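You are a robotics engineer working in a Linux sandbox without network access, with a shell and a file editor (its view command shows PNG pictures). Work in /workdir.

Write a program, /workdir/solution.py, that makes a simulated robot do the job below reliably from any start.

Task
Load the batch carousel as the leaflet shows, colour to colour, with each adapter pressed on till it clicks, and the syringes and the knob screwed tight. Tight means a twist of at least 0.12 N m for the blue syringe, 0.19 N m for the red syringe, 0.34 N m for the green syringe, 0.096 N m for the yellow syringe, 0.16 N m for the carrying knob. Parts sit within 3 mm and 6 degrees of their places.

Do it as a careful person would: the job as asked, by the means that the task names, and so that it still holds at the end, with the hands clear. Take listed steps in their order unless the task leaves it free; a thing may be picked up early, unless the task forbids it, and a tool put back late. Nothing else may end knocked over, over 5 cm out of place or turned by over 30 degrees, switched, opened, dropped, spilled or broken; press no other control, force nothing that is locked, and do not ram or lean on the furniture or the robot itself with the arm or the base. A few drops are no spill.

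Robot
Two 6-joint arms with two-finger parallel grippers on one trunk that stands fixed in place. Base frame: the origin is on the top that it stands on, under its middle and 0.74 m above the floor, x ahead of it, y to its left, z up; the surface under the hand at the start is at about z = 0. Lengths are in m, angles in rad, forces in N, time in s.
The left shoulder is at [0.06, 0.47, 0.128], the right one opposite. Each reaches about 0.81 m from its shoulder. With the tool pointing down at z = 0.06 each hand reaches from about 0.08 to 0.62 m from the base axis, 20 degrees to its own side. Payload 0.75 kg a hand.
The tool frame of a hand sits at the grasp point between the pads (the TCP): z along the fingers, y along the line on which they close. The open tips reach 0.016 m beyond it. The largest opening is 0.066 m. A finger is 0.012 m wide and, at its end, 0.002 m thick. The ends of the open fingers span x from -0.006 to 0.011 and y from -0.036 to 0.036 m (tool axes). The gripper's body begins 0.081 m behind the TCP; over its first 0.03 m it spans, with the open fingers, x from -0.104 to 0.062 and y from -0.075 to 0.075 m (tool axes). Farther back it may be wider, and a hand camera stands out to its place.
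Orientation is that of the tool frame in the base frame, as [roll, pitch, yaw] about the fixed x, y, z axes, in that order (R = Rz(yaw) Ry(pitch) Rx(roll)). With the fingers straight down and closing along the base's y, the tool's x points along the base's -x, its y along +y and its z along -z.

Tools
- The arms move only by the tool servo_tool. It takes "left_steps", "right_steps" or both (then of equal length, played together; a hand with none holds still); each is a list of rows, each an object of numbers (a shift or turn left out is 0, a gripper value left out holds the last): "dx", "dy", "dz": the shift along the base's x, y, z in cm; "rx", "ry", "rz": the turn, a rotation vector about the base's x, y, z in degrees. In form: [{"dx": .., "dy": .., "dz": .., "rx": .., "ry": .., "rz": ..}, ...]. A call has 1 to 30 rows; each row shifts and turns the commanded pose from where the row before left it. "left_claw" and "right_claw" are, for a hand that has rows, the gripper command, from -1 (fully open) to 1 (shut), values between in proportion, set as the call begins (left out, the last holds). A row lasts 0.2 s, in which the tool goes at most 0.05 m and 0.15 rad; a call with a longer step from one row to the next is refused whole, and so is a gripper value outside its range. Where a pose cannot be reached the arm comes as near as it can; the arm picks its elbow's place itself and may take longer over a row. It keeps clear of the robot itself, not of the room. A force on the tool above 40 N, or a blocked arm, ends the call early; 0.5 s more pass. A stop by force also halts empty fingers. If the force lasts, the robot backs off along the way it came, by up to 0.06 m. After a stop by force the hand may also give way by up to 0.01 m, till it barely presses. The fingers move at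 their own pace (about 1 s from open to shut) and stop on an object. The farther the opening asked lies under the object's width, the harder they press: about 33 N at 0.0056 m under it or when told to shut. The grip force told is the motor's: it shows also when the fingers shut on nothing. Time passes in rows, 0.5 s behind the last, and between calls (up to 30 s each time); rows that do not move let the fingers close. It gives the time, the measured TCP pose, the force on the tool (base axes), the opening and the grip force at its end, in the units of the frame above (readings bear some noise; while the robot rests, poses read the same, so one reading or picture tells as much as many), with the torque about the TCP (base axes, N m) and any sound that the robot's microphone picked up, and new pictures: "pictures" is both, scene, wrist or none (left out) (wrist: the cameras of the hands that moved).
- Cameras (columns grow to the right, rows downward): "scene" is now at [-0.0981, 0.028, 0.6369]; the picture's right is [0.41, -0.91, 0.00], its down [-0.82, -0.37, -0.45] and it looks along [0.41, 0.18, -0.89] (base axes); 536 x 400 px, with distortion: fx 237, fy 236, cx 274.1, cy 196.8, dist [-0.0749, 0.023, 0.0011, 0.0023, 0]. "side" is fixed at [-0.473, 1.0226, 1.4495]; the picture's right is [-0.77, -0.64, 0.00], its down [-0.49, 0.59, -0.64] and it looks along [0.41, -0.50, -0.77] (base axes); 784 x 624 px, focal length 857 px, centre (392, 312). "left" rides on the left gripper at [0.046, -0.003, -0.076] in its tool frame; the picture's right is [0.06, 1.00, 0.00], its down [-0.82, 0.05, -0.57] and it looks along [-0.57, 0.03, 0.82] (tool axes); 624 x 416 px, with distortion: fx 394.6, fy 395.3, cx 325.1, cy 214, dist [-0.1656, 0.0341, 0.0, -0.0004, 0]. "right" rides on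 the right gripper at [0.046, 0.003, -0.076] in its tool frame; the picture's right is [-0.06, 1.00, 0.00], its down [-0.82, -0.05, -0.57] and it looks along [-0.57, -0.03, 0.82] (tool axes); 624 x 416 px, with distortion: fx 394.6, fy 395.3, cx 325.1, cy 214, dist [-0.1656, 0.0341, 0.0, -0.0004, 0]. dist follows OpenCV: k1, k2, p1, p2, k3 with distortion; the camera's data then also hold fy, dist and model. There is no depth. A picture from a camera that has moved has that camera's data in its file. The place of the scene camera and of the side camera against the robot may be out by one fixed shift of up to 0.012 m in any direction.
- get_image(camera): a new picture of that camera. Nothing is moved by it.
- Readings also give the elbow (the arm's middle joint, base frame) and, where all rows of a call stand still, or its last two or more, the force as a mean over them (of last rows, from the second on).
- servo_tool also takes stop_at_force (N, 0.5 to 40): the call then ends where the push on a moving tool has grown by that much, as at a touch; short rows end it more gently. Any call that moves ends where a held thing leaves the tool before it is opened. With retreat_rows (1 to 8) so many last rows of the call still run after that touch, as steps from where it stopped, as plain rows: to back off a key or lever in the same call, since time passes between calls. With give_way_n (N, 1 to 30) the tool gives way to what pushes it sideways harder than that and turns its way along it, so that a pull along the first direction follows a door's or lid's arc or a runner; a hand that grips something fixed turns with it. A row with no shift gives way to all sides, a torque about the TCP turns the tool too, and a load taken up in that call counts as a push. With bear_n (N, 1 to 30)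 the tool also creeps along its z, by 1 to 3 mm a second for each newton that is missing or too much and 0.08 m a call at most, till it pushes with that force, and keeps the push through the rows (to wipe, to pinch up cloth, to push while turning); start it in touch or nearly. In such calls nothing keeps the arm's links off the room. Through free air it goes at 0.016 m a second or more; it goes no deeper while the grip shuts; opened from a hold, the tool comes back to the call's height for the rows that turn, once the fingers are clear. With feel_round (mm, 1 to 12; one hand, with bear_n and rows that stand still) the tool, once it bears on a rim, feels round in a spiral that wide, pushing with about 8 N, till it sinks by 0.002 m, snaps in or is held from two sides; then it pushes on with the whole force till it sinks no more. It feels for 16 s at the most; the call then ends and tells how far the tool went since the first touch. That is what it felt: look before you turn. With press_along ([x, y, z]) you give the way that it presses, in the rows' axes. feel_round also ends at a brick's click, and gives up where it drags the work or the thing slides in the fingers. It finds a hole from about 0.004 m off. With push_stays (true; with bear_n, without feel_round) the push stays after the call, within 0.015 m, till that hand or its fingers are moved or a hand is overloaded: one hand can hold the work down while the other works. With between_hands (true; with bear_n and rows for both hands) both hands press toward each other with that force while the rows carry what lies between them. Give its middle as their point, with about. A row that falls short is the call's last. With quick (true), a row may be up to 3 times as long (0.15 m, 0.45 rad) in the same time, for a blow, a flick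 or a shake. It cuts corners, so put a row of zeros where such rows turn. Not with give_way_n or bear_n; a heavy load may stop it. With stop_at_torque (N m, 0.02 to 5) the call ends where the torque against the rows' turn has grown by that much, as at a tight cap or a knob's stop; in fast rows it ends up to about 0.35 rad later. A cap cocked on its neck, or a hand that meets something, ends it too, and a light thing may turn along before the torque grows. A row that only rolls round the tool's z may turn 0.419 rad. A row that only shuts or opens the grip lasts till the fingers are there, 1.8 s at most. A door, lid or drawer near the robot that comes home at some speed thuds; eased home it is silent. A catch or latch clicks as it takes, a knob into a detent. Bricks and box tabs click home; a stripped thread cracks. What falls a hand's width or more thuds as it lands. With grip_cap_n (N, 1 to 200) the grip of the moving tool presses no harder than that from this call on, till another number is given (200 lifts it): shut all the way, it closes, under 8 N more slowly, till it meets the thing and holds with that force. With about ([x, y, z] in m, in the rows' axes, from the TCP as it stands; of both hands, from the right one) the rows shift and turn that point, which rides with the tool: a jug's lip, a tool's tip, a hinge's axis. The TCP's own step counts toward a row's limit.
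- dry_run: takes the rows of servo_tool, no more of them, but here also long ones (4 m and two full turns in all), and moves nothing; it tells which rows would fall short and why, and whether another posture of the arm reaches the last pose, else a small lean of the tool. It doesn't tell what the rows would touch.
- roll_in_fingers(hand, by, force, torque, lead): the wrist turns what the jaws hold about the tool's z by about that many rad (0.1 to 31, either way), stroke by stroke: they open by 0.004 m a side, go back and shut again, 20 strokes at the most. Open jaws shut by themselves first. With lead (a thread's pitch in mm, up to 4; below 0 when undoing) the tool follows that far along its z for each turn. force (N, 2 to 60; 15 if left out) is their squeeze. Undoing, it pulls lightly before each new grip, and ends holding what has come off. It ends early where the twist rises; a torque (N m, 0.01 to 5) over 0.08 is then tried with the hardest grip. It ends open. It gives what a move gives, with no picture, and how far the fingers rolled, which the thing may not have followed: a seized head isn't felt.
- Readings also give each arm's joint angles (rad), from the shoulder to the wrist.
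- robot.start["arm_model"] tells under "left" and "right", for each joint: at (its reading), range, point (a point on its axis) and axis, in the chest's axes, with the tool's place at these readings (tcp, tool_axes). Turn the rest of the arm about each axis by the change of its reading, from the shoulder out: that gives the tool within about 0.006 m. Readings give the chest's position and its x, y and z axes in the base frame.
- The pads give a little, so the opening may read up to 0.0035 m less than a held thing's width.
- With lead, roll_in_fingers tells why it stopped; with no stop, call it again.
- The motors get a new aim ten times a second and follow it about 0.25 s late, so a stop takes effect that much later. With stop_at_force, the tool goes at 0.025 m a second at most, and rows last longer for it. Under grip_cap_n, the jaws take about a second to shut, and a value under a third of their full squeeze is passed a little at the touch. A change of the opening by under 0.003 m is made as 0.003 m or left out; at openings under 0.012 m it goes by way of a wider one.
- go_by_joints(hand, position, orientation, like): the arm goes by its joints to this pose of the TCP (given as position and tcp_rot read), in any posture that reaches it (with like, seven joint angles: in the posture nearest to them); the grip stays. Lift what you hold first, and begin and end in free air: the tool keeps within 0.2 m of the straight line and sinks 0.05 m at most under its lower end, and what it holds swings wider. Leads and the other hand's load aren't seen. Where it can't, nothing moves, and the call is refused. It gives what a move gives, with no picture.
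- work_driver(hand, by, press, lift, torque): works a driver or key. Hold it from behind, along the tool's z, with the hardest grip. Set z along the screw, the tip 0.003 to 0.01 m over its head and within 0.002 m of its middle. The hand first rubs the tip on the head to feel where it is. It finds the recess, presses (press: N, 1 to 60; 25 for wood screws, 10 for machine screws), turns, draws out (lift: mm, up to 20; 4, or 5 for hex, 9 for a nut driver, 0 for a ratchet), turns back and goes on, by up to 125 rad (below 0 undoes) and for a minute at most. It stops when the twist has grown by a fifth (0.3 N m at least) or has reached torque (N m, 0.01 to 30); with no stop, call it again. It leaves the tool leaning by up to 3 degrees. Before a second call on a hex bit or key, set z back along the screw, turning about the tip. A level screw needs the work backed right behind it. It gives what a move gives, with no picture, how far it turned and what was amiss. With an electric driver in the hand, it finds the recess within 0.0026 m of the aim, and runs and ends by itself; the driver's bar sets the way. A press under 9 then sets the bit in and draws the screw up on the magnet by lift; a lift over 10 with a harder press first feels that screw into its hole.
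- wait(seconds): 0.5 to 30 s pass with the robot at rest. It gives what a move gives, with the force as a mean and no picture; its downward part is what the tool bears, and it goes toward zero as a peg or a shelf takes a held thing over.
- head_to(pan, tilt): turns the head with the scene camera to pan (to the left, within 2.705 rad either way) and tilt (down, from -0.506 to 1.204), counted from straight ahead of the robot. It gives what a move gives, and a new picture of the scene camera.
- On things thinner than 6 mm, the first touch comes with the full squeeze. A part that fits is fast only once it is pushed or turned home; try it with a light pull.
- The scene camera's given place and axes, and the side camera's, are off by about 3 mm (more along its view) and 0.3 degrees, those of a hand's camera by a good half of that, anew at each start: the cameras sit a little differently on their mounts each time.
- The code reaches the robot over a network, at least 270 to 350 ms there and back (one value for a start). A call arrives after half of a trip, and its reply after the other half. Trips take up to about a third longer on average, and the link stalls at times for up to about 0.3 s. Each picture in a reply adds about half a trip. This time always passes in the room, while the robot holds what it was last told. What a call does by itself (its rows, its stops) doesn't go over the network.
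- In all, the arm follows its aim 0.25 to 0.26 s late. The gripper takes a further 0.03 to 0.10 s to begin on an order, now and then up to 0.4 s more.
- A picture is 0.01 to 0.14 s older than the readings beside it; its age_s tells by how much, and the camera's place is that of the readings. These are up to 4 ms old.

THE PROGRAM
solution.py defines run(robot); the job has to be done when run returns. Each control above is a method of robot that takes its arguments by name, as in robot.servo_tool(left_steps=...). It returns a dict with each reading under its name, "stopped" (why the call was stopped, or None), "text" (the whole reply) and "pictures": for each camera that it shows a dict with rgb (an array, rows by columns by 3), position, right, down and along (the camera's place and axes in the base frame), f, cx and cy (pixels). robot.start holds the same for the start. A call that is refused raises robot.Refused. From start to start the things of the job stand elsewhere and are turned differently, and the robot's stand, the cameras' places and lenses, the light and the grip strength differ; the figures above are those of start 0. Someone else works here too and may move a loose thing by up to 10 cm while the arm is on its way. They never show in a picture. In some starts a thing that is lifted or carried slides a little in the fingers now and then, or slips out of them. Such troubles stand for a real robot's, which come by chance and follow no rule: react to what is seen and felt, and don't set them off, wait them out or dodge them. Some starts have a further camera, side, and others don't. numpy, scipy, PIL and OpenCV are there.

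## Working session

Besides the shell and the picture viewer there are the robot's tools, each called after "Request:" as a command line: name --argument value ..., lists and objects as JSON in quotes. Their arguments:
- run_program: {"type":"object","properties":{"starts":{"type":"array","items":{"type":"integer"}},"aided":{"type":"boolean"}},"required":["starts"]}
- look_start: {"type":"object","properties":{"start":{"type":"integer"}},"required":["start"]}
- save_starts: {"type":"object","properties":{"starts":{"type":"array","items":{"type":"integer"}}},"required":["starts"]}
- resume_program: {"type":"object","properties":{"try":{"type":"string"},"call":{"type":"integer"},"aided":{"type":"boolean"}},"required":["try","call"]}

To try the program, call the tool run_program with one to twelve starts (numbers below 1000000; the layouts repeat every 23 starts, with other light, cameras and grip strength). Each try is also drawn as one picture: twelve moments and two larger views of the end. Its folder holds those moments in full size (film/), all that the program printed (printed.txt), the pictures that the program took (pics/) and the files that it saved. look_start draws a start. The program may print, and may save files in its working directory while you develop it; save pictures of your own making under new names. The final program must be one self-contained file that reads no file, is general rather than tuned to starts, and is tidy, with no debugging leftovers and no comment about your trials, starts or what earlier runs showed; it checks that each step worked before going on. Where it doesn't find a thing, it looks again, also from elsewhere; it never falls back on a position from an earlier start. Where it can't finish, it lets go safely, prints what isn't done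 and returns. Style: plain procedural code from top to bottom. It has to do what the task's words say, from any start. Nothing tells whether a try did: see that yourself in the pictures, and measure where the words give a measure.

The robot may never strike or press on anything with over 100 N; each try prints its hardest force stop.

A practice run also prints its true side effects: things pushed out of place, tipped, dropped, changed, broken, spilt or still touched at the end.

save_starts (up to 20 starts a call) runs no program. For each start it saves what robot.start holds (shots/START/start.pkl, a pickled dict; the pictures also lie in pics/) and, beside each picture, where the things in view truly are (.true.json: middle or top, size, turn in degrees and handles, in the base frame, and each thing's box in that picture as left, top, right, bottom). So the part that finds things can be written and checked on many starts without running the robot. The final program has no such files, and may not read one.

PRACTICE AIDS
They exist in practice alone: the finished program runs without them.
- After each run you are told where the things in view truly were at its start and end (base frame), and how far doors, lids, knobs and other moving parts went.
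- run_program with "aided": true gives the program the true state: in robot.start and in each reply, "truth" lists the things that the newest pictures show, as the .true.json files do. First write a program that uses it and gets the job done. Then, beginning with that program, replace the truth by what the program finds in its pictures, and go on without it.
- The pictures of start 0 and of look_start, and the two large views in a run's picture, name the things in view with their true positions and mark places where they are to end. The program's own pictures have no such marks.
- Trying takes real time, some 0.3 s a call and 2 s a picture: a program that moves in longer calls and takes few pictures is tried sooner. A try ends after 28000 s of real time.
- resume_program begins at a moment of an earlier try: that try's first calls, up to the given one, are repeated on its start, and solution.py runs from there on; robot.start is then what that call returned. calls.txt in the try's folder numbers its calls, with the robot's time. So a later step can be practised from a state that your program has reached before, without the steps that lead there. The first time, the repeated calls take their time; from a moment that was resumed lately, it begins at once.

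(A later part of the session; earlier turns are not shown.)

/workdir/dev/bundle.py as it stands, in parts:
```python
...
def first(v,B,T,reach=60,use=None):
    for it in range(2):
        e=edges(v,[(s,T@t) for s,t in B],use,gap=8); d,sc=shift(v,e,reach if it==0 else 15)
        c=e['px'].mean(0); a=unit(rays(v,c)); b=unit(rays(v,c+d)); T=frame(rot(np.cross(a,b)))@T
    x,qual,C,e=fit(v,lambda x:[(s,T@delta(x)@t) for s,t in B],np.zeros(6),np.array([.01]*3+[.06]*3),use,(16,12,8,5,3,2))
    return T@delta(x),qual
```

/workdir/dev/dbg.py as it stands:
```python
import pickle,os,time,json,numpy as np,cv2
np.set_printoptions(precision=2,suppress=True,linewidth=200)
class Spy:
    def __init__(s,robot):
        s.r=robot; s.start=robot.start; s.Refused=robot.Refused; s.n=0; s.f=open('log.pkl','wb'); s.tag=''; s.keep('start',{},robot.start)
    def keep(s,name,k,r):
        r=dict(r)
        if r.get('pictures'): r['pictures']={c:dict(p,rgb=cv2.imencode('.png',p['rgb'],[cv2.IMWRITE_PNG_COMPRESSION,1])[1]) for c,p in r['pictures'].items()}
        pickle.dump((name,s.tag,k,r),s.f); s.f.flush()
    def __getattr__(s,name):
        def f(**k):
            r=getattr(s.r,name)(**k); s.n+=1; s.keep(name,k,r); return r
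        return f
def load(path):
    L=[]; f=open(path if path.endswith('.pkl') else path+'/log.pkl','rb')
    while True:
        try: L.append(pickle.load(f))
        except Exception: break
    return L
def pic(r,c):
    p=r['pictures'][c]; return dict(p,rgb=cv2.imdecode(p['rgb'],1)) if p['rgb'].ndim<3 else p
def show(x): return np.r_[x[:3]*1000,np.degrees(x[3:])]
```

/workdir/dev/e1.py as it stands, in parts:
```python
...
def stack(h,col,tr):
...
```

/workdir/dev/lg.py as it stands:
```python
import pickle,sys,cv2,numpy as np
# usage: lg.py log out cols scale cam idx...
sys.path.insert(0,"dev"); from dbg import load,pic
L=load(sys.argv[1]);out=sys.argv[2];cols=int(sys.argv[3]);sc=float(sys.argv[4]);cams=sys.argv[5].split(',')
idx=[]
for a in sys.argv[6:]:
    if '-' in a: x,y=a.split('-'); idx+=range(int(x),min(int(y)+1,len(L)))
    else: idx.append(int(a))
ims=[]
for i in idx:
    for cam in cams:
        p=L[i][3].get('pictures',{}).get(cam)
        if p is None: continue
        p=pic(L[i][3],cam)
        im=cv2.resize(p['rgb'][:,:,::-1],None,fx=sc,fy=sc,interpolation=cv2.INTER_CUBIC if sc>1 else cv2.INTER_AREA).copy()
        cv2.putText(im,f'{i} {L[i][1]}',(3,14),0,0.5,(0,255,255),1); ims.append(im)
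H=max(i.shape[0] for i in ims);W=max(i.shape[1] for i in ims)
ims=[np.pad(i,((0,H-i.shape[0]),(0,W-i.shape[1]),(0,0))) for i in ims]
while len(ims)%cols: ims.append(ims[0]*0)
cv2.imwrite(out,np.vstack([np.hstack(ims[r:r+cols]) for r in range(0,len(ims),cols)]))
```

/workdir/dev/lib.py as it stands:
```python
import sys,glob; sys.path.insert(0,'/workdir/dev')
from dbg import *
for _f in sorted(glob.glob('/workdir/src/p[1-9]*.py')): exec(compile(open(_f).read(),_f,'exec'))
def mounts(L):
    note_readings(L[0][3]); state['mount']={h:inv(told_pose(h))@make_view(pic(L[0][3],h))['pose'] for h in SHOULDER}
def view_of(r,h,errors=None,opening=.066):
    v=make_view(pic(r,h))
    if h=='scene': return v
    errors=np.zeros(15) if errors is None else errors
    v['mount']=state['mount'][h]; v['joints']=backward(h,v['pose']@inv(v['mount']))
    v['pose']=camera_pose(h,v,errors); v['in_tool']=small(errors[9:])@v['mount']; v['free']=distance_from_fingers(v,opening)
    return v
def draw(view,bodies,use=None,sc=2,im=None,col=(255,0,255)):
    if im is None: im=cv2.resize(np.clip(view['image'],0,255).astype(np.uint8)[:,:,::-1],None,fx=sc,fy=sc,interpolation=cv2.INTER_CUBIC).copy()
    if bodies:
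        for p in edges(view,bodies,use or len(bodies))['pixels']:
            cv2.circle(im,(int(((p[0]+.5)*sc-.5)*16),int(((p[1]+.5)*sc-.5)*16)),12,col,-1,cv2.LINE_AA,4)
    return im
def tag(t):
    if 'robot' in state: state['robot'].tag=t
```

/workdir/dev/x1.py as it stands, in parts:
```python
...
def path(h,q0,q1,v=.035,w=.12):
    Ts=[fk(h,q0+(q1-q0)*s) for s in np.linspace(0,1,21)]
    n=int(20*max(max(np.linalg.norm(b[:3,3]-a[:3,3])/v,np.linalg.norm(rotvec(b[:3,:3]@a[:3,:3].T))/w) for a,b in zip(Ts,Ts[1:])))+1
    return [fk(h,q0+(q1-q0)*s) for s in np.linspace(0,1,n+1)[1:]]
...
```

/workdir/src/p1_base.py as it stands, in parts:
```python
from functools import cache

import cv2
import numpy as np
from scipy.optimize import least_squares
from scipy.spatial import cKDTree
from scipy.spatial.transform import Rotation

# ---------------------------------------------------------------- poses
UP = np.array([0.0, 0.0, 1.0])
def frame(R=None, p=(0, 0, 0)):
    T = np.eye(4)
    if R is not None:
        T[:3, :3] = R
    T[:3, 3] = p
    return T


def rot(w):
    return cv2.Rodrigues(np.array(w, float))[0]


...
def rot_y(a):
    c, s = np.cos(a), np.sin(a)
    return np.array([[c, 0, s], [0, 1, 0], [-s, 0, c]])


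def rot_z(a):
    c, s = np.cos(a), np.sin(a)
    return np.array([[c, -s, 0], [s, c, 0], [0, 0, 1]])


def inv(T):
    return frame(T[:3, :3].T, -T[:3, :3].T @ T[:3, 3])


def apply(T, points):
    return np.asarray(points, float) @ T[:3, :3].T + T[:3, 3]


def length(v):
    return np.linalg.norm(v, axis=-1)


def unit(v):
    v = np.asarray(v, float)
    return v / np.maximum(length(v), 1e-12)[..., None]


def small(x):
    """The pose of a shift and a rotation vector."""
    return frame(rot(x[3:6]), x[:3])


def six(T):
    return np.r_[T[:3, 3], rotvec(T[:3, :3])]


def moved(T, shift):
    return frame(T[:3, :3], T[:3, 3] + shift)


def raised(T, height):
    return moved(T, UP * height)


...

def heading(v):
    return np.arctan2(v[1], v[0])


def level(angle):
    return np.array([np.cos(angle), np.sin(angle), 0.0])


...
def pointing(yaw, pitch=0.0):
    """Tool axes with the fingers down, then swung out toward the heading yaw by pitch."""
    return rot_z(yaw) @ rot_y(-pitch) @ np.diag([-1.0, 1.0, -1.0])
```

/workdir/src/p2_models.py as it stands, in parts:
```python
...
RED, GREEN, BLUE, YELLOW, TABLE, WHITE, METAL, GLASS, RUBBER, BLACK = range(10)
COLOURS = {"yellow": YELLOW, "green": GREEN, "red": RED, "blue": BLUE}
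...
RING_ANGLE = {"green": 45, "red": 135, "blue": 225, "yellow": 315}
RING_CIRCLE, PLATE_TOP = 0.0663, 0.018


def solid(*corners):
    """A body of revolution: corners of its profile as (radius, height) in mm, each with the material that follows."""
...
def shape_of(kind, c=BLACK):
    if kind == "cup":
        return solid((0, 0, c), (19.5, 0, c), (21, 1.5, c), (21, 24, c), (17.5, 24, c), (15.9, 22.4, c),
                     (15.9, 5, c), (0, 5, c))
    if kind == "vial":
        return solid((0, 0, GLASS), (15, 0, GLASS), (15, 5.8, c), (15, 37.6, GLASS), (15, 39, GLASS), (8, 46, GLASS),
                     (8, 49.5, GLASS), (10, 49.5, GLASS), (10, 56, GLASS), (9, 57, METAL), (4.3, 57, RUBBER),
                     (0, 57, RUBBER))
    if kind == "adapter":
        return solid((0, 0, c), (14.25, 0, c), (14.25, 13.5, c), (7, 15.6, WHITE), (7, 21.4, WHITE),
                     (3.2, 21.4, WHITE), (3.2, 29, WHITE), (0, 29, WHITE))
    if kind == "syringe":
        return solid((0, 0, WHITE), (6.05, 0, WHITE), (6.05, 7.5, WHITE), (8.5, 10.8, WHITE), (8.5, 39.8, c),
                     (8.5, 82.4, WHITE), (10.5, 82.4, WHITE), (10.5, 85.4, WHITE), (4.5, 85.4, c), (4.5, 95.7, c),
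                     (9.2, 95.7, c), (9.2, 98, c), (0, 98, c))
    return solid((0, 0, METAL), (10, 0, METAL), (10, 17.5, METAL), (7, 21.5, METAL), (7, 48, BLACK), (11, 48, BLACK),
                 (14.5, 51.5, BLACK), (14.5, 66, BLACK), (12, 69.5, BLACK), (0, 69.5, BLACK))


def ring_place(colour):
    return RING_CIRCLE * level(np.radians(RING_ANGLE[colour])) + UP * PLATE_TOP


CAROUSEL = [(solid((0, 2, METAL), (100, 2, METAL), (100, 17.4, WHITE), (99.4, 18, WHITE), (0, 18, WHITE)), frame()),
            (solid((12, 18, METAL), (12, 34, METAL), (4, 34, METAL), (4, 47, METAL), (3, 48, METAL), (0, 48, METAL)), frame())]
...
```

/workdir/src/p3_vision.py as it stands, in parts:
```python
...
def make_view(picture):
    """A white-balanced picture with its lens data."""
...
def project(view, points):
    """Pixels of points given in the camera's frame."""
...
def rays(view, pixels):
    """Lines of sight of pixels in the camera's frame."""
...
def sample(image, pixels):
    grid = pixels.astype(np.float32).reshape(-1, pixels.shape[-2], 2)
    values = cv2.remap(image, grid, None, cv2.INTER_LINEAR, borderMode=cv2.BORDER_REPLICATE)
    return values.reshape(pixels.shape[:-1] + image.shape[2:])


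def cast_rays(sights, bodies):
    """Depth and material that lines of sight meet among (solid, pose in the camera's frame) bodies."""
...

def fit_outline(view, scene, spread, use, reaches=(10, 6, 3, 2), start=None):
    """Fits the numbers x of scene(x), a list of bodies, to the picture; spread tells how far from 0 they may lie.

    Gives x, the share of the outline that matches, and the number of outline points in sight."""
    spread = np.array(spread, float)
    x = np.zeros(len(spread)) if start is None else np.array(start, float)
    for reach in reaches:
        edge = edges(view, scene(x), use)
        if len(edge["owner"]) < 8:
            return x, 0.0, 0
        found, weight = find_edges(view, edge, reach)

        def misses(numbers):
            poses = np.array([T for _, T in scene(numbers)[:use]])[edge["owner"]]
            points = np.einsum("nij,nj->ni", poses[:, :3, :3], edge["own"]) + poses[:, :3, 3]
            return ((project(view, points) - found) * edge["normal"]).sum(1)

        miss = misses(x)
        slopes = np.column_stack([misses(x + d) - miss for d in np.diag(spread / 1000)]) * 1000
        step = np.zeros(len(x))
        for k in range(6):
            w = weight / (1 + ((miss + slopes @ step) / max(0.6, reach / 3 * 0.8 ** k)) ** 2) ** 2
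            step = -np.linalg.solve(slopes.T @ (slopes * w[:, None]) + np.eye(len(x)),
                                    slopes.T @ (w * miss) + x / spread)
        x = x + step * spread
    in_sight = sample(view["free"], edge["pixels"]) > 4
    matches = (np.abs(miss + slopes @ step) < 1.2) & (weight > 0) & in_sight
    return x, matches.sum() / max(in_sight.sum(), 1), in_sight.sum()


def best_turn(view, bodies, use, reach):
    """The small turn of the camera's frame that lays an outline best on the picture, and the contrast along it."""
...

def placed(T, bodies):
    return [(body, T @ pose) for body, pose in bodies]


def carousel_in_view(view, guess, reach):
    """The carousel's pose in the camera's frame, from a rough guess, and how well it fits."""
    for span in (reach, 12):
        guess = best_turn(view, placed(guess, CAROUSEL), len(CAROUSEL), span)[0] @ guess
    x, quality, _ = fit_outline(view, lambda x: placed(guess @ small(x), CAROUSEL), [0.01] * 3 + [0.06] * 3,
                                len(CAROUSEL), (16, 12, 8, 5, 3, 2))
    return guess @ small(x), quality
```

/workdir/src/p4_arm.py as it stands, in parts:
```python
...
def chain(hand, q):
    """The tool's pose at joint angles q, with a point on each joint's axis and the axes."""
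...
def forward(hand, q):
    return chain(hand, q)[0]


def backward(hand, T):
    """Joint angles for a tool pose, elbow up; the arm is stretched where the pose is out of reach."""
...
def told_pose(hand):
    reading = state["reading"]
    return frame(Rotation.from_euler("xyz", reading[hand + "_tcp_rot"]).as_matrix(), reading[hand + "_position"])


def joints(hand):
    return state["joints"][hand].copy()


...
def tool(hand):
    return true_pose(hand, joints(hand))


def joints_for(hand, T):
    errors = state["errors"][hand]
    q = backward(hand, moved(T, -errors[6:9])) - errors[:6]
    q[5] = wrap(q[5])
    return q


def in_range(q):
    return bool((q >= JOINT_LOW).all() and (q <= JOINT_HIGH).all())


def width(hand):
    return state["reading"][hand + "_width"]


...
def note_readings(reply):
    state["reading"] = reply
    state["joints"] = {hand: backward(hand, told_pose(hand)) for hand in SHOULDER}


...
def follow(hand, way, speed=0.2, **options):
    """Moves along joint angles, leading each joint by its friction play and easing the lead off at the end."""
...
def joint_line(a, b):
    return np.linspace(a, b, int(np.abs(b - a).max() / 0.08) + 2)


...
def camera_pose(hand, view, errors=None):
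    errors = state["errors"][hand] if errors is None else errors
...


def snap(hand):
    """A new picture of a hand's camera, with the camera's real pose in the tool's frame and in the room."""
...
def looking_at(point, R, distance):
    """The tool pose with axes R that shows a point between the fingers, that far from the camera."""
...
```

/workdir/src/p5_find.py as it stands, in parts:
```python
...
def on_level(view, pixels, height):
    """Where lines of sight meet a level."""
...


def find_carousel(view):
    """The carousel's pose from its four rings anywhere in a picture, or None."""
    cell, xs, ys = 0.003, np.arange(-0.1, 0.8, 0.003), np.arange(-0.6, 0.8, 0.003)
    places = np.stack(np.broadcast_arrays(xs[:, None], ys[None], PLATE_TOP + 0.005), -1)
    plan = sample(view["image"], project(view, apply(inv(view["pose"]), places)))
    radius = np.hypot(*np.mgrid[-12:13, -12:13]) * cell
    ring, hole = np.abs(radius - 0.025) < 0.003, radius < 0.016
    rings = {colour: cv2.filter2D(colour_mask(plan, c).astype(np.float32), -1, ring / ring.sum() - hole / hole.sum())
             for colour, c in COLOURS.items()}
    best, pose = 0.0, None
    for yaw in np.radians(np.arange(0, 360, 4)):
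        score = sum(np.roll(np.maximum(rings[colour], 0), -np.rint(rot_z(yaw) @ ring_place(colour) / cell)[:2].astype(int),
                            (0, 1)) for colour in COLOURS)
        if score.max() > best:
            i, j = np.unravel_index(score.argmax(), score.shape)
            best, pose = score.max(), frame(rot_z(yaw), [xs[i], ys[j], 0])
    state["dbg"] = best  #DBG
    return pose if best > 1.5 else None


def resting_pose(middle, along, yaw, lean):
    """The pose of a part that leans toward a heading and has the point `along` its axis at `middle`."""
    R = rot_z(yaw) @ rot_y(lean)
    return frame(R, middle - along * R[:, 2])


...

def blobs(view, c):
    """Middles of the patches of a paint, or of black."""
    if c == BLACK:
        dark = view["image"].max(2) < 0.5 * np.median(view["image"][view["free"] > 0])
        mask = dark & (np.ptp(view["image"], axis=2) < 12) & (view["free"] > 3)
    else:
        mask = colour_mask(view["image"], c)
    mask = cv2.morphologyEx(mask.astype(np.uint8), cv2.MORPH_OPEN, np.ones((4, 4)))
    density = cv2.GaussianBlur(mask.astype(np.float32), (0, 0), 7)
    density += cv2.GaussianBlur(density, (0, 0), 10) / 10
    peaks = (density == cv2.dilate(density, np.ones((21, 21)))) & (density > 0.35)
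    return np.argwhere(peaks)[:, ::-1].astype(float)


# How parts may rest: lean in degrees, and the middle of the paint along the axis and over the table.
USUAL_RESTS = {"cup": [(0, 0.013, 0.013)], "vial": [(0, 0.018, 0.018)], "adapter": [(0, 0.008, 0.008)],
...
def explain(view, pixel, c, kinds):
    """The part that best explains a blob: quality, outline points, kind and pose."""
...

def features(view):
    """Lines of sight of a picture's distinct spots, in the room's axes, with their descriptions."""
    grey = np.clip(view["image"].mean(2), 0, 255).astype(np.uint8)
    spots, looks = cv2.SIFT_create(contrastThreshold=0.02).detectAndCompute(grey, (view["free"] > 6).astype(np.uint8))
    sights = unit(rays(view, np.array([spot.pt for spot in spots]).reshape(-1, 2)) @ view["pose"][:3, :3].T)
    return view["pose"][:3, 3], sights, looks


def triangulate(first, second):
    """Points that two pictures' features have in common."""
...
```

View /workdir/start0/pics/000_side.png

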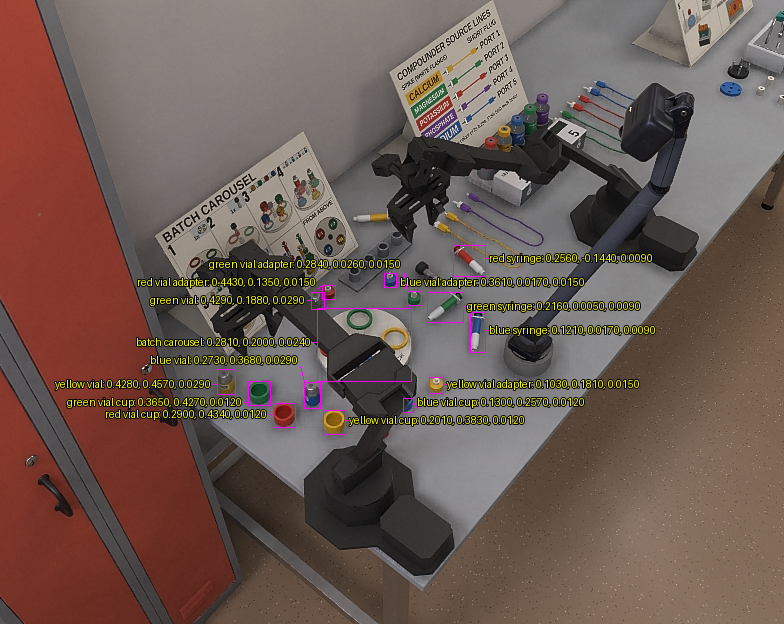

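View /workdir/start0/pics/000_scene.png

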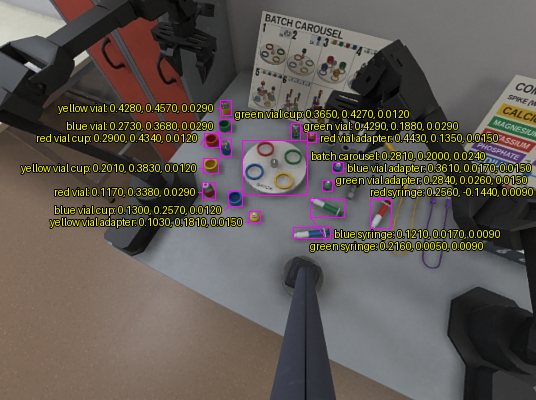

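```bash
cd /workdir; python3 dev/lg.py runs/017_start24/log.pkl v/m.png 4 0.62 left,right 17-60; python3 - <<'E'
import sys; sys.path.insert(0,'dev')
from dbg import *
L=load('runs/017_start24')
print([(i,e[1]) for i,e in enumerate(L) if e[0]=='get_image'])
print(L[-1][3]['time'])
E
```

```text
[(3, 'scene'), (5, 'cal'), (7, 'cal'), (9, 'cal'), (11, 'cal'), (13, 'cal'), (15, 'cal'), (17, 'cal'), (20, 'survey'), (22, 'survey'), (24, 'survey'), (26, 'survey'), (28, 'survey'), (30, 'survey'), (32, 'survey'), (34, 'survey'), (36, 'survey'), (39, 'cal'), (41, 'cal'), (43, 'cal'), (45, 'cal'), (48, 'survey'), (50, 'survey'), (52, 'survey'), (54, 'survey'), (56, 'survey'), (58, 'survey')]
115.2
```

View /workdir/v/m.png

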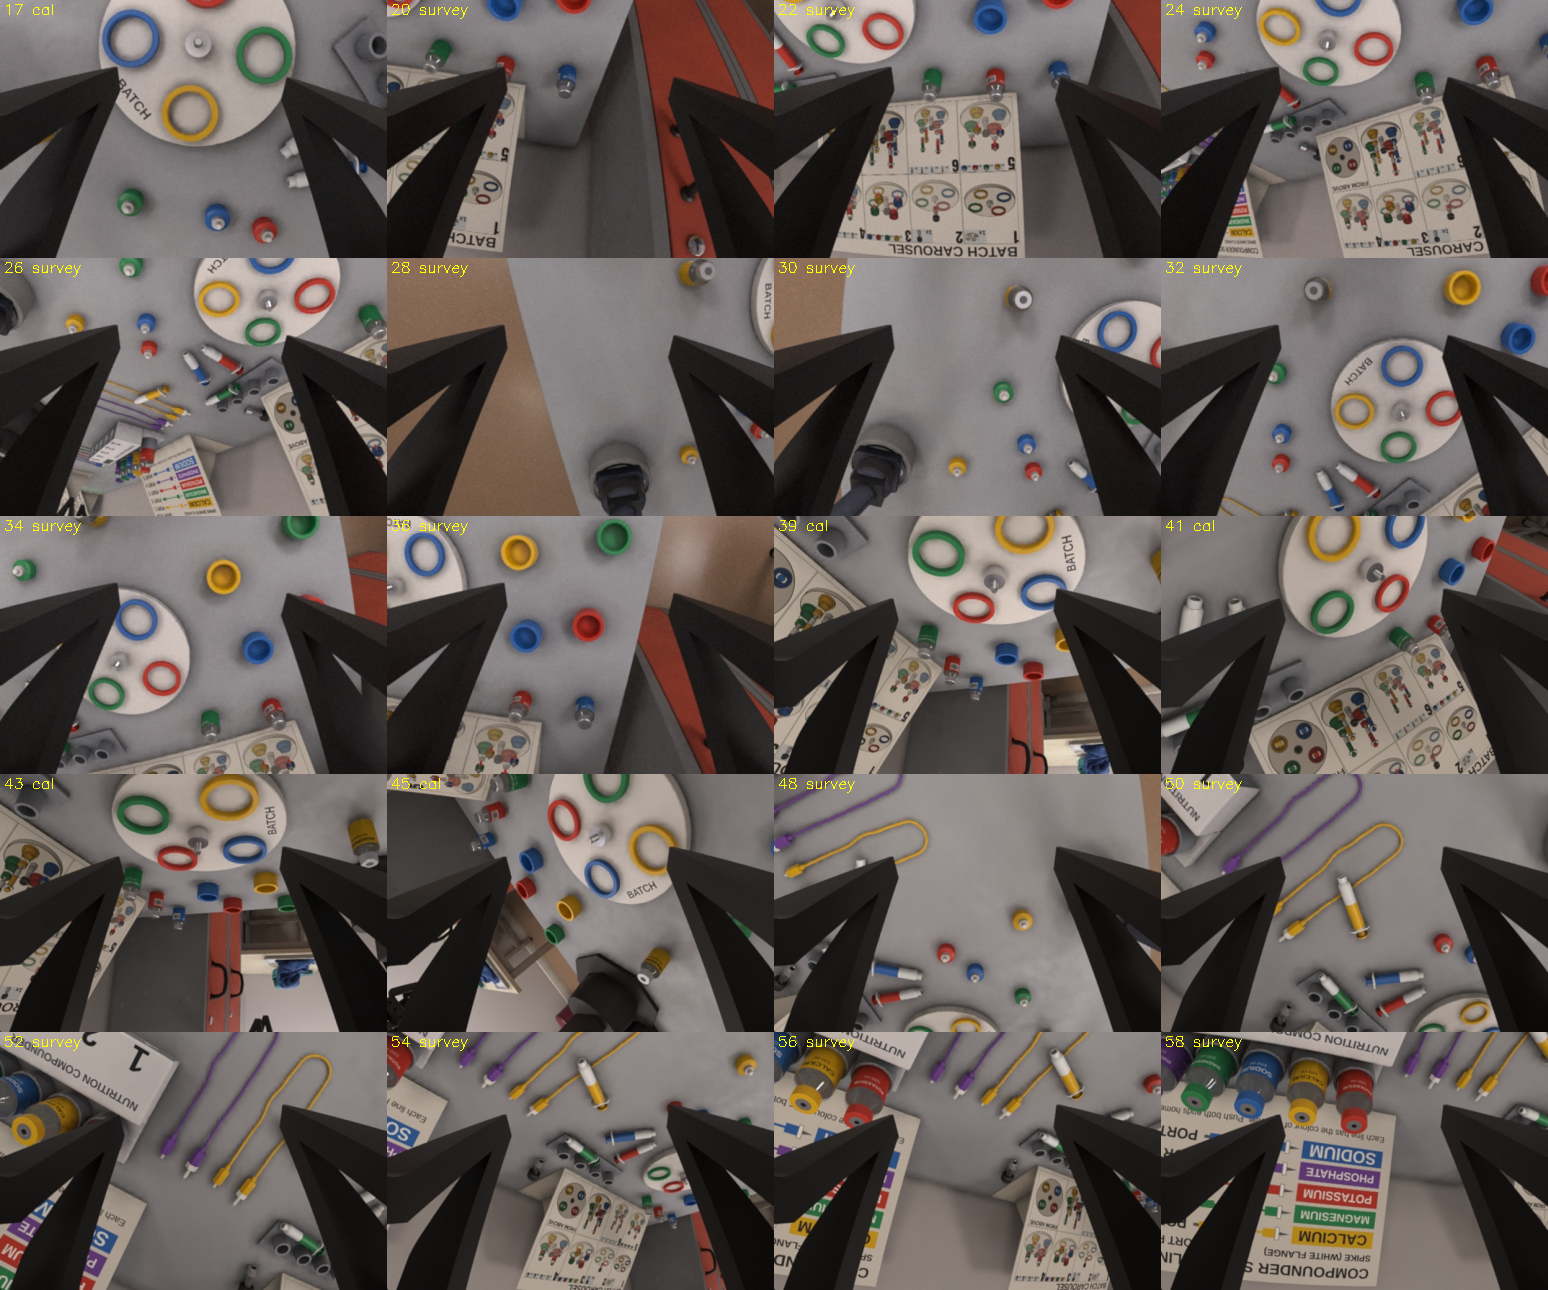

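```bash
cd /workdir; mkdir -p old; cp -r src old/src_a
python3 - <<'E'
import re
p='src/p1_base.py'; s=open(p).read()
s=s.replace("from functools import cache\n","from functools import cache\nfrom itertools import product\n")
s=s.replace("from scipy.spatial import cKDTree\n","from scipy.spatial import cKDTree\nfrom scipy.spatial.distance import cdist\n")
s=s.replace('''def heading(v):''','''def backed(T, distance):
    """A tool pose drawn back along its fingers."""
    return moved(T, -distance * T[:3, 2])


def spun(T, angle):
    return T @ frame(rot_z(angle))


def lean_of(T):
    """The angle between a pose's z and the way up."""
    return np.arccos(np.clip(T[2, 2], -1, 1))


def angles(step):
    return np.radians(np.arange(-180, 180, step))


def heading(v):''')
open(p,'w').write(s)

p='src/p2_models.py'; s=open(p).read()
s=s.replace('''    return solid((0, 0, METAL), (10, 0, METAL), (10, 17.5''','''    if kind == "socket":
        return solid((13, 6, RUBBER), (13, 31.5, TABLE), (9.5, 31.5, BLACK), (9.5, 8, BLACK), (0, 8, BLACK))
    return solid((0, 0, METAL), (10, 0, METAL), (10, 17.5''')
s=s.replace('''def ring_place(colour):''','''def placed(T, bodies):
    return [(body, T @ pose) for body, pose in bodies]


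@cache
def bodies_of(kind, colour):
    """A part as a list of (solid, pose); a stack is a syringe with its adapter and vial on it."""
    kinds = ("syringe", "adapter", "vial") if kind == "stack" else (kind,)
    return [(shape_of(k, COLOURS.get(colour, BLACK)), raised(frame(), SEAT[k] - SEAT[kind] if k != kind else 0))
            for k in kinds]


def points_on(bodies):
    return np.vstack([apply(T, body["skin"]) for body, T in bodies])


@cache
def skin_of(kind):
    """Points on a part's surface, with the wings of a syringe's flange."""
    points = points_on(bodies_of(kind, None))
    wings = [0.015 * level(a) + 0.084 * UP for a in angles(20) if abs(np.sin(a)) > 0.6]
    return np.vstack([points, wings]) if kind in ("syringe", "stack") else points


def ring_place(colour):''')
s=s.replace('''RING_CIRCLE, PLATE_TOP = 0.0663, 0.018
''','''RING_CIRCLE, PLATE_RADIUS, PLATE_TOP = 0.0663, 0.1, 0.018

# The height of each part's foot when it is in place, and how far it goes into or over what takes it.
SEAT = {"knob": 0.034, "cup": 0.018, "vial": 0.023, "adapter": 0.0705, "syringe": 0.0919, "stack": 0.0919}
ENTRY = {"knob": 0.014, "cup": 0.0075, "vial": 0.019, "adapter": 0.0095, "syringe": 0.0076, "stack": 0.019}

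# Where the middle of each part's paint lies along its axis, and how the part may rest: the lean of its axis
# in degrees and the height of that middle. The likeliest rest comes first.
MIDDLE = {"knob": 0.059, "cup": 0.013, "vial": 0.02, "adapter": 0.008, "syringe": 0.064, "stack": 0.064, "socket": 0.025}
RESTS = {"knob": [(85, 0.0145), (0, 0.059), (180, 0.0105)], "cup": [(0, 0.013), (90, 0.021), (180, 0.011)],
         "vial": [(0, 0.02), (90, 0.015)], "adapter": [(0, 0.008), (90, 0.0143), (125, 0.0148)],
         "syringe": [(90, 0.0095), (0, 0.072)], "stack": [(92, 0.011), (0, 0.133)], "socket": [(0, 0.025)]}
''')
open(p,'w').write(s)

p='src/p3_vision.py'; s=open(p).read()
i=s.index("def placed(T, bodies):")
s=s[:i]+'''def fit_pose(view, bodies, pose, pivot, spread, others=(), reaches=(8, 4, 2)):
    """Fits a thing's pose to a picture by shifting it along, and turning it about, the axes of the frame `pivot`.

    Gives the pose, the share of the outline that matches, and the number of outline points in sight."""
    camera, local = inv(view["pose"]), inv(pivot) @ pose
    others = placed(camera, others)
    x, quality, count = fit_outline(view, lambda x: placed(camera @ pivot @ small(x) @ local, bodies) + others,
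                                    np.maximum(spread, 1e-6), len(bodies), reaches)
    return pivot @ small(x) @ local, quality, count


def carousel_in_view(view, guess):
    """The empty carousel's pose in the camera's frame, from a rough guess, and how well it fits."""
    for span in (60, 12):
        guess = best_turn(view, placed(guess, CAROUSEL), len(CAROUSEL), span)[0] @ guess
    x, quality, _ = fit_outline(view, lambda x: placed(guess @ small(x), CAROUSEL), np.array([0.01] * 3 + [0.06] * 3),
                                len(CAROUSEL), (16, 12, 8, 5, 3, 2))
    return guess @ small(x), quality


'''
s=s.replace("def fit_outline(view, scene, spread, use, reaches=(10, 6, 3, 2), start=None):","def fit_outline(view, scene, spread, use, reaches):")
s=s.replace('''    spread = np.array(spread, float)
    x = np.zeros(len(spread)) if start is None else np.array(start, float)
''','''    x = np.zeros(len(spread))
''')
open(p,'w').write(s)

p='src/p5_find.py'; s=open(p).read()
a=s.index("def resting_pose("); b=s.index("def blobs(view, c):"); c=s.index("# How parts may rest"); d=s.index("def features(view):")
s=s[:a]+'''def resting_pose(kind, middle, yaw, lean):
    """The pose of a part that has its paint's middle at a point and leans toward a heading."""
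    R = rot_z(yaw) @ rot_y(lean)
    return frame(R, middle - MIDDLE[kind] * R[:, 2])


def middle_of(kind, pose):
    return apply(pose, UP * MIDDLE[kind])


def share_in_sight(view, kind, pose):
    """How much of a part lies within the picture and not behind the fingers."""
    pixels = project(view, apply(inv(view["pose"]) @ pose, skin_of(kind)[::5]))
    inside = (pixels > 3).all(1) & (pixels < np.array(view["free"].shape[::-1]) - 4).all(1)
    return (inside & (sample(view["free"], pixels) > 3)).mean()


def shifted_onto(view, kind, colour, pose, reach):
    """A pose shifted on its level so that the outline lies best on the picture, and the contrast along it."""
    seen, bodies = inv(view["pose"]) @ pose, bodies_of(kind, colour)
    turn, contrast = best_turn(view, placed(seen, bodies), len(bodies), reach)
    middle = middle_of(kind, pose)
    return moved(pose, on_level(view, project(view, middle_of(kind, turn @ seen)), middle[2]) - middle), contrast


def fit_resting(view, kind, colour, pose, others=(), give=0.001):
    """Fits a resting part to a picture; a lying one may also be higher or lower by about `give`."""
    lying = 0.02 < lean_of(pose) < 3.12
    spread = [0.005, 0.005, give, 20 * give, 20 * give, 0.1] if lying else [0.005, 0.005, 0.0002, 0, 0, 0]
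    return fit_pose(view, bodies_of(kind, colour), pose, frame(None, middle_of(kind, pose)), spread, others)


'''+s[b:c]+'''def explain(view, pixel, colour, rests, others):
    """The part, of (kind, lean, height) rests, that best explains a patch of paint: its quality, kind and pose."""
    guesses = [(0.0, None, None)]
    for kind, lean, height in rests:
        middle = on_level(view, pixel, height)
        poses = [resting_pose(kind, middle, yaw, np.radians(lean)) for yaw in (angles(20) if lean % 180 else [0])]
        tries = [shifted_onto(view, kind, colour, pose, 9) for pose in poses if share_in_sight(view, kind, pose) > 0.7]
        for pose, _ in sorted(tries, key=lambda t: -t[1])[:2]:
            pose, quality, count = fit_resting(view, kind, colour, pose, others)
            guesses.append((quality * share_in_sight(view, kind, pose) * min(count / 25, 1), kind, pose))
    return max(guesses, key=lambda guess: guess[0])


'''+s[d:]+'''

def upright_things(points):
    """Points on the leaflets, filled in from the planes that many seen points lie in, and on other tall things."""
    points, filled, random = points[points[:, 2] > 0.03], [], np.random.default_rng(0)
    while len(points) > 60:
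        triples = points[random.integers(len(points), size=(600, 3))]
        normals = unit(np.cross(triples[:, 1] - triples[:, 0], triples[:, 2] - triples[:, 0]))
        within = np.abs(points @ normals.T - (triples[:, 0] * normals).sum(1)) < 0.005
        within &= (np.abs(normals[:, 2]) < 0.7) & (length(normals) > 0.5)
        chosen = within[:, within.sum(0).argmax()]
        board = densest_group(points[chosen])
        if len(board) < 60:
            break
        centre = board.mean(0)
        normal = np.linalg.svd(board - centre, full_matrices=False)[2][2]
        across = unit(np.cross(UP, normal))
        slope = np.cross(normal, across)
        u, v = (board - centre) @ across, (board - centre) @ slope
        filled += [centre + a * across + b * slope for a in np.arange(u.min() - 0.02, u.max() + 0.025, 0.008)
                   for b in np.arange(-centre[2] / slope[2], v.max() + 0.025, 0.008)]
        points = points[~chosen]
    points = points[points[:, 2] > 0.065]
    crowded = (cdist(points, points) < 0.02).sum(1) > 5
    return np.vstack([np.reshape(filled, (-1, 3)), points[crowded]])


def densest_group(points):
    """The points that hang together with the most crowded one."""
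    near = cdist(points, points) < 0.045
    near &= near.sum(1) > 4
    group = near[near.sum(1).argmax()] if len(points) else np.zeros(0, bool)
    for _ in range(20):
        group = near[group].any(0)
    return points[group]


'''
s=s.replace("return pose if best > 1.5 else None","return pose if best > 1.1 else None")
open(p,'w').write(s)
E
cat > src/p6_plan.py <<'E'
# ---------------------------------------------------------------- what is where

def seat_of(part):
    """A part's pose when it is in place."""
    place = ring_place(part["colour"])[:2] if part["colour"] else (0, 0)
    return state["carousel"] @ frame(None, [*place, SEAT[part["kind"]]])


def pose_of(part):
    """Where a part is believed to be, or None."""
    if part["hand"]:
        return tool(part["hand"]) @ inv(part["grip"])
    return seat_of(part) if part["seated"] else part["pose"]


def load_of(hand):
    return next((part for part in state["parts"] if part["hand"] == hand), None)


def other(hand):
    return "right" if hand == "left" else "left"


def known_parts(without):
    return [part for part in state["parts"] + state["sockets"]
            if pose_of(part) is not None and not any(part is skipped for skipped in without)]


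def known_bodies(*without):
    """The carousel and the parts, as they may hide each other in a picture."""
    return placed(state["carousel"], CAROUSEL) + [
        body for part in known_parts(without) for body in placed(pose_of(part), bodies_of(part["kind"], part["colour"]))]


# ---------------------------------------------------------------- keeping clear

ROBOT_POINTS = points_on(
    [(solid((48, 0, BLACK), (48, 70, BLACK), (30, 80, BLACK), (30, 500, BLACK)), frame(rot_y(-0.15)))]
    + [(solid((105, 20, BLACK), (65, 25, BLACK), (50, 160, BLACK)), frame(None, point * [1, 1, 0]))
       for point in SHOULDER.values()])
FARTHEST = np.array([0.7, 0.65])


@cache
def hand_spheres(millimetres):
    """Spheres (x, y, z, radius) that fill a gripper opened so far, in its tool frame."""
    spheres = [(x, y, -0.1, 0.023) for x in (-0.015, 0.015) for y in np.linspace(-0.056, 0.056, 5)]
    spheres += [(-0.078, 0, -0.107, 0.034), (-0.045, 0, -0.12, 0.03), (0.047, 0, -0.09, 0.021),
                (0, 0, -0.135, 0.042), (0, 0, -0.17, 0.042)]
    back = 0.001
    while back < 0.08:
        radius = 0.001 + 0.25 * back
        breadth = min(0.006 + 0.36 * back, 0.026) - radius
        spheres += [(x * breadth, side * (millimetres / 2000 + 0.04 * back + radius), 0.016 - back, radius)
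                    for x in (-1, 0, 1) for side in (-1, 1)]
        back += 0.002 + radius
    return np.array(spheres)


def hand_shape(opening, part=None):
    """The spheres of a gripper and of the part that it holds."""
    spheres = hand_spheres(round(opening * 1000))
    if part is None:
        return spheres
    points = apply(inv(part["grip"]), skin_of(part["kind"])[::9])
    return np.vstack([spheres, np.column_stack([points, np.full(len(points), 0.002)])])


def arm_spheres(hand, q, shape):
    """The spheres of a hand and its forearm in the room."""
    errors = state["errors"][hand]
    T, points, _ = chain(hand, q + errors[:6])
    centres = np.vstack([apply(T, shape[:, :3]), np.linspace(points[2], points[3], 6)]) + errors[6:9]
    return np.column_stack([centres, np.r_[shape[:, 3], [0.04] * 6]])


def surroundings(*without):
    """A search tree of points on all that stands about."""
    points = [ROBOT_POINTS, state["upright"], points_on(placed(state["carousel"], CAROUSEL))]
    points += [apply(pose_of(part), skin_of(part["kind"])) for part in known_parts(without) if not part["hand"]]
    return cKDTree(np.vstack(points), balanced_tree=False)


def clearance(hand, way, shape, room, floor, other_arm=None):
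    """For each set of joint angles, the least gap to the room, the other arm and the floor, which counts threefold."""
    if other_arm is None:
        other_arm = arm_spheres(other(hand), joints(other(hand)), hand_shape(width(other(hand)), load_of(other(hand))))
    spheres = np.vstack([arm_spheres(hand, q, shape) for q in way])
    centres = spheres[:, :3]
    gaps = np.min([room.query(centres, distance_upper_bound=0.07)[0], (FARTHEST - centres[:, :2]).min(1),
                   (cdist(centres, other_arm[:, :3]) - other_arm[:, 3]).min(1)], axis=0) - spheres[:, 3]
    return np.minimum(gaps, 3 * (centres[:, 2] - spheres[:, 3] - floor)).reshape(len(way), -1).min(1)


def cheapest(options, surcharge, limit):
    """Of (cost, ...) options the one that is cheapest with its surcharge, which takes longer to work out, or None."""
    choice = None
    for cost, *option in sorted(options, key=lambda option: option[0]):
        if cost >= limit:
            break
        total = cost + surcharge(*option)
        if total < limit:
            limit, choice = total, option
    state["dbg"] = limit  #DBG
    return choice


def strain(way):
    """A cost for joint angles near their limits; endless beyond them."""
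    margin = np.minimum(np.array(way) - JOINT_LOW, JOINT_HIGH - np.array(way)).min(0)
    if margin.min() < 0 or np.ptp(way, axis=0).max() > 1.5:
        return np.inf
    return 2 * max(0.3 - margin[:5].min(), 0) + 0.1 * max(0.5 - margin[5], 0) + 0.02 * abs(way[0][5])


def hardship(hand, poses, shape, room, floor, wanted, other_arm=None):
    """A cost for taking tool poses: for strained joints, and for gaps narrower than wanted."""
    way = [joints_for(hand, T) for T in poses]
    cost = strain(way)
    if cost == np.inf:
        return cost
    return cost + 1.5 * max(1 - clearance(hand, way, shape, room, floor, other_arm).min() / wanted, 0) ** 2


def detours(hand, start, goal):
    """Lists of stops from start to goal: the direct one, and many by way of random higher places."""
    random = np.random.default_rng(1)
    yield [start, goal]
    for _, shares in product(range(60), ((0.5,), (0,), (1,), (0, 1), (0, 0.5, 1))):
        size, stops = random.uniform(0.02, 0.16), [start]
        for share in shares:
            q = start + share * (goal - start)
            shift = size * random.normal([0, 0, 0.7], 0.4)
            stop = np.r_[backward(hand, moved(forward(hand, q), shift))[:5], q[5]]
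            stops.append(np.clip(stop, JOINT_LOW, JOINT_HIGH))
        yield stops + [goal]


def travel(hand, goal):
    """Moves an arm and its load to joint angles by a way that keeps clear of everything."""
    ends, room, shape = np.array([joints(hand), goal]), surroundings(), hand_shape(width(hand), load_of(hand))
    end_gaps = clearance(hand, ends, shape, room, 0.012)
    weights = np.array([1, 1, 1, 0.5, 0.5, 0.1])

    def risk(stops):
        way = np.vstack([joint_line(a, b) for a, b in zip(stops, stops[1:])])
        needed = np.minimum((end_gaps - 0.004 + 0.05 * cdist(way * weights, ends * weights)).min(1), 0.025)
        return 200 * max((needed - clearance(hand, way, shape, room, 0.012)).max(), 0)

    direct = length((ends[1] - ends[0]) * weights)
    routes = [(length(np.diff(stops, axis=0) * weights).sum() - direct + 0.1 * (len(stops) - 2), stops)
              for stops in detours(hand, *ends)]
    route = cheapest(routes, risk, 4)
    if route is None:
        raise Trouble(f"no clear way for the {hand} arm")
    if len(route[0]) > 2: print("   detour", hand, len(route[0]), round(state["dbg"], 2), (end_gaps * 1000).round())  #DBG
    for stop in route[0][1:]:
        follow(hand, joint_line(joints(hand), stop))


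def travel_to(hand, T):
    travel(hand, joints_for(hand, T))


E
cat > src/p7_survey.py <<'E'
# ---------------------------------------------------------------- calibration

def over_table(hand, turn, reach, pitch=0):
    """Joint angles that hold a hand high over the table, its arm turned by so many degrees."""
    yaw = np.radians(turn)
    return joints_for(hand, frame(pointing(yaw, np.radians(pitch)), SHOULDER[hand] + reach * level(yaw) + UP * 0.125))


def aside(hand):
    return over_table(hand, 0 if hand == "left" else 35, 0.24)


def step_aside(hand):
    if np.abs(joints(hand) - aside(hand)).max() > 0.1:
        travel(hand, aside(hand))


def carousel_poses(hand, centre):
    """Tool poses that show the carousel from many sides; the right hand has to look from afar."""
    yaw = heading(centre - SHOULDER[hand])
    if hand == "left":
        return [looking_at(centre, pointing(yaw + np.radians(turn), np.radians(pitch)), distance)
                for turn, pitch, distance in ((0, 0, 0.28), (0, -22, 0.24), (90, -25, 0.25), (90, 20, 0.25),
                                              (0, 20, 0.25), (-90, 20, 0.25), (-90, -25, 0.25))]
    poses = []
    for turn, pitch, spin in ((0, 23, 0), (-15, 26, 60), (0, 36, 0), (12, 26, -60)):
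        R = pointing(yaw + np.radians(turn), np.radians(pitch)) @ rot(SIGHT * np.radians(spin))
        choices = [looking_at(centre, R, distance) for distance in np.arange(0.3, 0.6, 0.02)]
        poses += [T for T in choices if in_range(joints_for(hand, T))][:1]
    return poses


def fit_errors(hand, sightings):
    """Fits an arm's errors to sightings of the carousel. The left arm defines the room, so it also places the carousel."""
    if hand == "left":
        spread = np.r_[0, 0.008, 0.008, [0.05] * 3, 0, 0, 0.003, [0.002] * 3, [0.003] * 3, 0.02, 0.02, 0, 0, 0, 0.05]
    else:
        spread = np.r_[0.02, 0.006, 0.006, [0.05] * 3, 0.008, 0.008, 0.003, [0.002] * 3, [0.003] * 3, [0] * 6]
    noise = np.array([0.0004] * 3 + [0.002] * 3) * (1 if hand == "left" else 2)

    def misses(x):
        carousel = inv(state["carousel"] @ small((x * spread)[15:]))
        return np.array([six(carousel @ camera_pose(hand, view, (x * spread)[:15]) @ T) / noise for view, T in sightings])

    x = least_squares(lambda x: np.r_[misses(x).ravel(), x], np.zeros(21), loss="soft_l1", f_scale=2).x
    print("calibrated", hand, len(sightings), np.sqrt((misses(x) ** 2).mean()).round(2))  #DBG
    state["errors"][hand] = (x * spread)[:15]
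    state["carousel"] = state["carousel"] @ small((x * spread)[15:])


def calibrate(hand):
    """Finds where a hand and its camera really are against their readings; tells whether that worked."""
    sightings = []
    for T in carousel_poses(hand, state["carousel"][:3, 3] + UP * 0.024):
        follow(hand, joint_line(joints(hand), joints_for(hand, T)))
        tag("cal")  #DBG
        view = snap(hand)
        seen, quality = carousel_in_view(view, inv(view["pose"]) @ state["carousel"])
        if quality > 0.65:
            sightings.append(({"joints": view["joints"], "mount": view["mount"]}, seen))
    follow(hand, joint_line(joints(hand), aside(hand)))
    if len(sightings) >= 3:
        fit_errors(hand, sightings)
    return len(sightings) >= 3


# ---------------------------------------------------------------- looking for parts

SURVEY = {"left": [(8, 0.22, 22), (-14, 0.22, 22), (-36, 0.22, 22), (-58, 0.24, 22), (-100, 0.22, -12), (-76, 0.22, -12),
                   (-50, 0.22, -12), (-22, 0.22, -12), (5, 0.22, -12)],
          "right": [(20, 0.27, 22), (36, 0.3, 22), (38, 0.36, 10), (46, 0.42, 5), (56, 0.34, 10), (74, 0.31, 5),
                    (60, 0.3, -14), (42, 0.31, -14)]}


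def new_part(kind, colour=None):
    return {"name": f"{colour} {kind}" if colour else kind, "kind": kind, "colour": colour, "pose": None, "merit": 0,
            "last seen": None, "hand": None, "seated": False, "tight": False}


def scan(view, wanted, fallen):
    """Looks for loose parts in a picture and keeps the best sighting of each; `fallen` allows any rest."""
    wanted = [part for part in wanted if part["merit"] < 0.7]
    for colour in dict.fromkeys(part["colour"] for part in wanted):
        parts = {part["kind"]: part for part in wanted if part["colour"] == colour}
        c, others = COLOURS.get(colour, BLACK), known_bodies(*wanted)
        rests = [(kind, *rest) for kind in parts for rest in RESTS[kind][:None if fallen or kind == "syringe" else 1]]
        pixels = blobs(view, c)
        for pixel in pixels[cast_rays(rays(view, pixels), placed(inv(view["pose"]), others))[1] != c]:
            spot = on_level(view, pixel, 0.015)
            distance = length(spot - view["pose"][:3, 3])
            if distance > 0.56 or spot[1] < -0.33:
                continue
            on_plate = length(spot - state["carousel"][:3, 3]) < PLATE_RADIUS
            quality, kind, pose = explain(view, pixel, colour, [
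                (kind, lean, height + PLATE_TOP * on_plate) for kind, lean, height in rests], others)
            if "log" in state: state["log"].append((quality, kind, colour, spot, distance))  #DBG
            if quality > 0.62 and quality - 0.5 * distance > parts[kind]["merit"]:
                parts[kind].update(pose=pose, merit=quality - 0.5 * distance)


def scan_sockets(view):
    """Adds the rack's sockets that a picture shows."""
    for pixel in blobs(view, BLACK):
        spot = on_level(view, pixel, MIDDLE["socket"])
        if length(spot - view["pose"][:3, 3]) < 0.5 and all(length(spot - s["pose"][:3, 3]) > 0.038 for s in state["sockets"]):
            quality, _, pose = explain(view, pixel, None, [("socket", *RESTS["socket"][0])], [])
            if quality > 0.68:
                state["sockets"].append(dict(new_part("socket"), pose=pose))


def survey():
    """Looks the table over with both hands: for the parts, and for what stands in the way."""
    points = []
    for hand, stops in SURVEY.items():
        earlier = []
        for stop in stops:
            follow(hand, joint_line(joints(hand), over_table(hand, *stop)))
            tag("survey")  #DBG
            view = snap(hand)
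            scan_sockets(view)
            scan(view, state["parts"], False)
            earlier.append(features(view))
            points += [triangulate(before, earlier[-1]) for before in earlier[-3:-1]]
        follow(hand, joint_line(joints(hand), aside(hand)))
    state["upright"] = upright_things(np.vstack(points))


E
cat > solution.py <<'E'
import sys; sys.path.insert(0,'/workdir/dev')
from lib import *
def run(robot):
    state.update(robot=Spy(robot),errors={h:np.zeros(15) for h in SHOULDER},sockets=[],upright=np.zeros((0,3)),log=[])
    note_readings(robot.start)
    state['mount']={h:inv(told_pose(h))@make_view(robot.start['pictures'][h])['pose'] for h in SHOULDER}
    state['parts']=[new_part('knob')]+[new_part(k,c) for k in('cup','vial','adapter','syringe') for c in COLOURS]
    for h in ('right','left'): follow(h,joint_line(joints(h),aside(h)))
    tag('scene'); state['carousel']=find_carousel(make_view(ask('get_image',camera='scene')['pictures']['scene']))
    for h in ('left','right'): calibrate(h)
    survey()
    print('missing',[p['name'] for p in state['parts'] if p['pose'] is None],'sockets',len(state['sockets']),'cpu',round(time.process_time()))
    pickle.dump({k:v for k,v in state.items() if k not in('robot',)},open('state.pkl','wb'))
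E
cat > dev/b1.py <<'E'
from sv import *
# coverage of the survey
L=load('runs/017_start24'); mounts(L); state['errors']={h:np.zeros(15) for h in SHOULDER}
base={h:view_of([e for e in L if e[1]=='survey' and h in e[3].get('pictures',{})][0][3],h) for h in SHOULDER}
xs=np.arange(-.05,.66,.01); ys=np.arange(-.33,.62,.01); P=np.stack(np.broadcast_arrays(xs[:,None],ys[None],.01),-1)
best=np.full(P.shape[:2],1.); cnt=np.zeros(P.shape[:2])
for h,S in SURVEY.items():
    for s in S:
        q=over_table(h,*s); assert in_range(q),(h,s,q); v=base[h]; W=forward(h,q)@state['mount'][h]; C=apply(inv(W),P); px=project(v,C)
        ok=(px>25).all(-1)&(px<[600,390]).all(-1)&(sample(v['free'],px)>22)&(C[...,2]>0)
        d=np.where(ok,length(C),1); best=np.minimum(best,d); cnt+=d<.48
im=cv2.applyColorMap(np.clip((best-.25)/.3*255,0,255).astype(np.uint8),cv2.COLORMAP_JET); im2=cv2.applyColorMap(np.clip(cnt*60,0,255).astype(np.uint8),cv2.COLORMAP_HOT)
im=np.hstack([cv2.resize(i[::-1,::-1],None,fx=6,fy=6,interpolation=0) for i in(im,im2)])
for s in range(23):
    for f in glob.glob(f'shots/{s}/pics/*.true.json')+glob.glob(f'shots/{s}/*.true.json'):
        J=json.load(open(f)); J=J if isinstance(J,list) else J.get('things',[])
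        for t in J:
            c=t.get('centre')
            if c and 'carousel' not in t['name']:
                for o in(0,len(ys)*6): cv2.circle(im,(int(o+(ys[-1]-c[1])*600+3),int((xs[-1]-c[0])*600+3)),2,(255,255,255) if o==0 else (255,128,0),-1)
cv2.imwrite('v/m.png',im)
E
python3 dev/b1.py && echo ok; ls shots/0 shots/0/pics
```

```text
ok
shots/0:
pics
start.pkl

shots/0/pics:
000_left.json
000_left.png
000_left.true.json
000_right.json
000_right.png
000_right.true.json
000_scene.json
000_scene.png
000_scene.true.json
000_side.json
000_side.png
000_side.true.json
```

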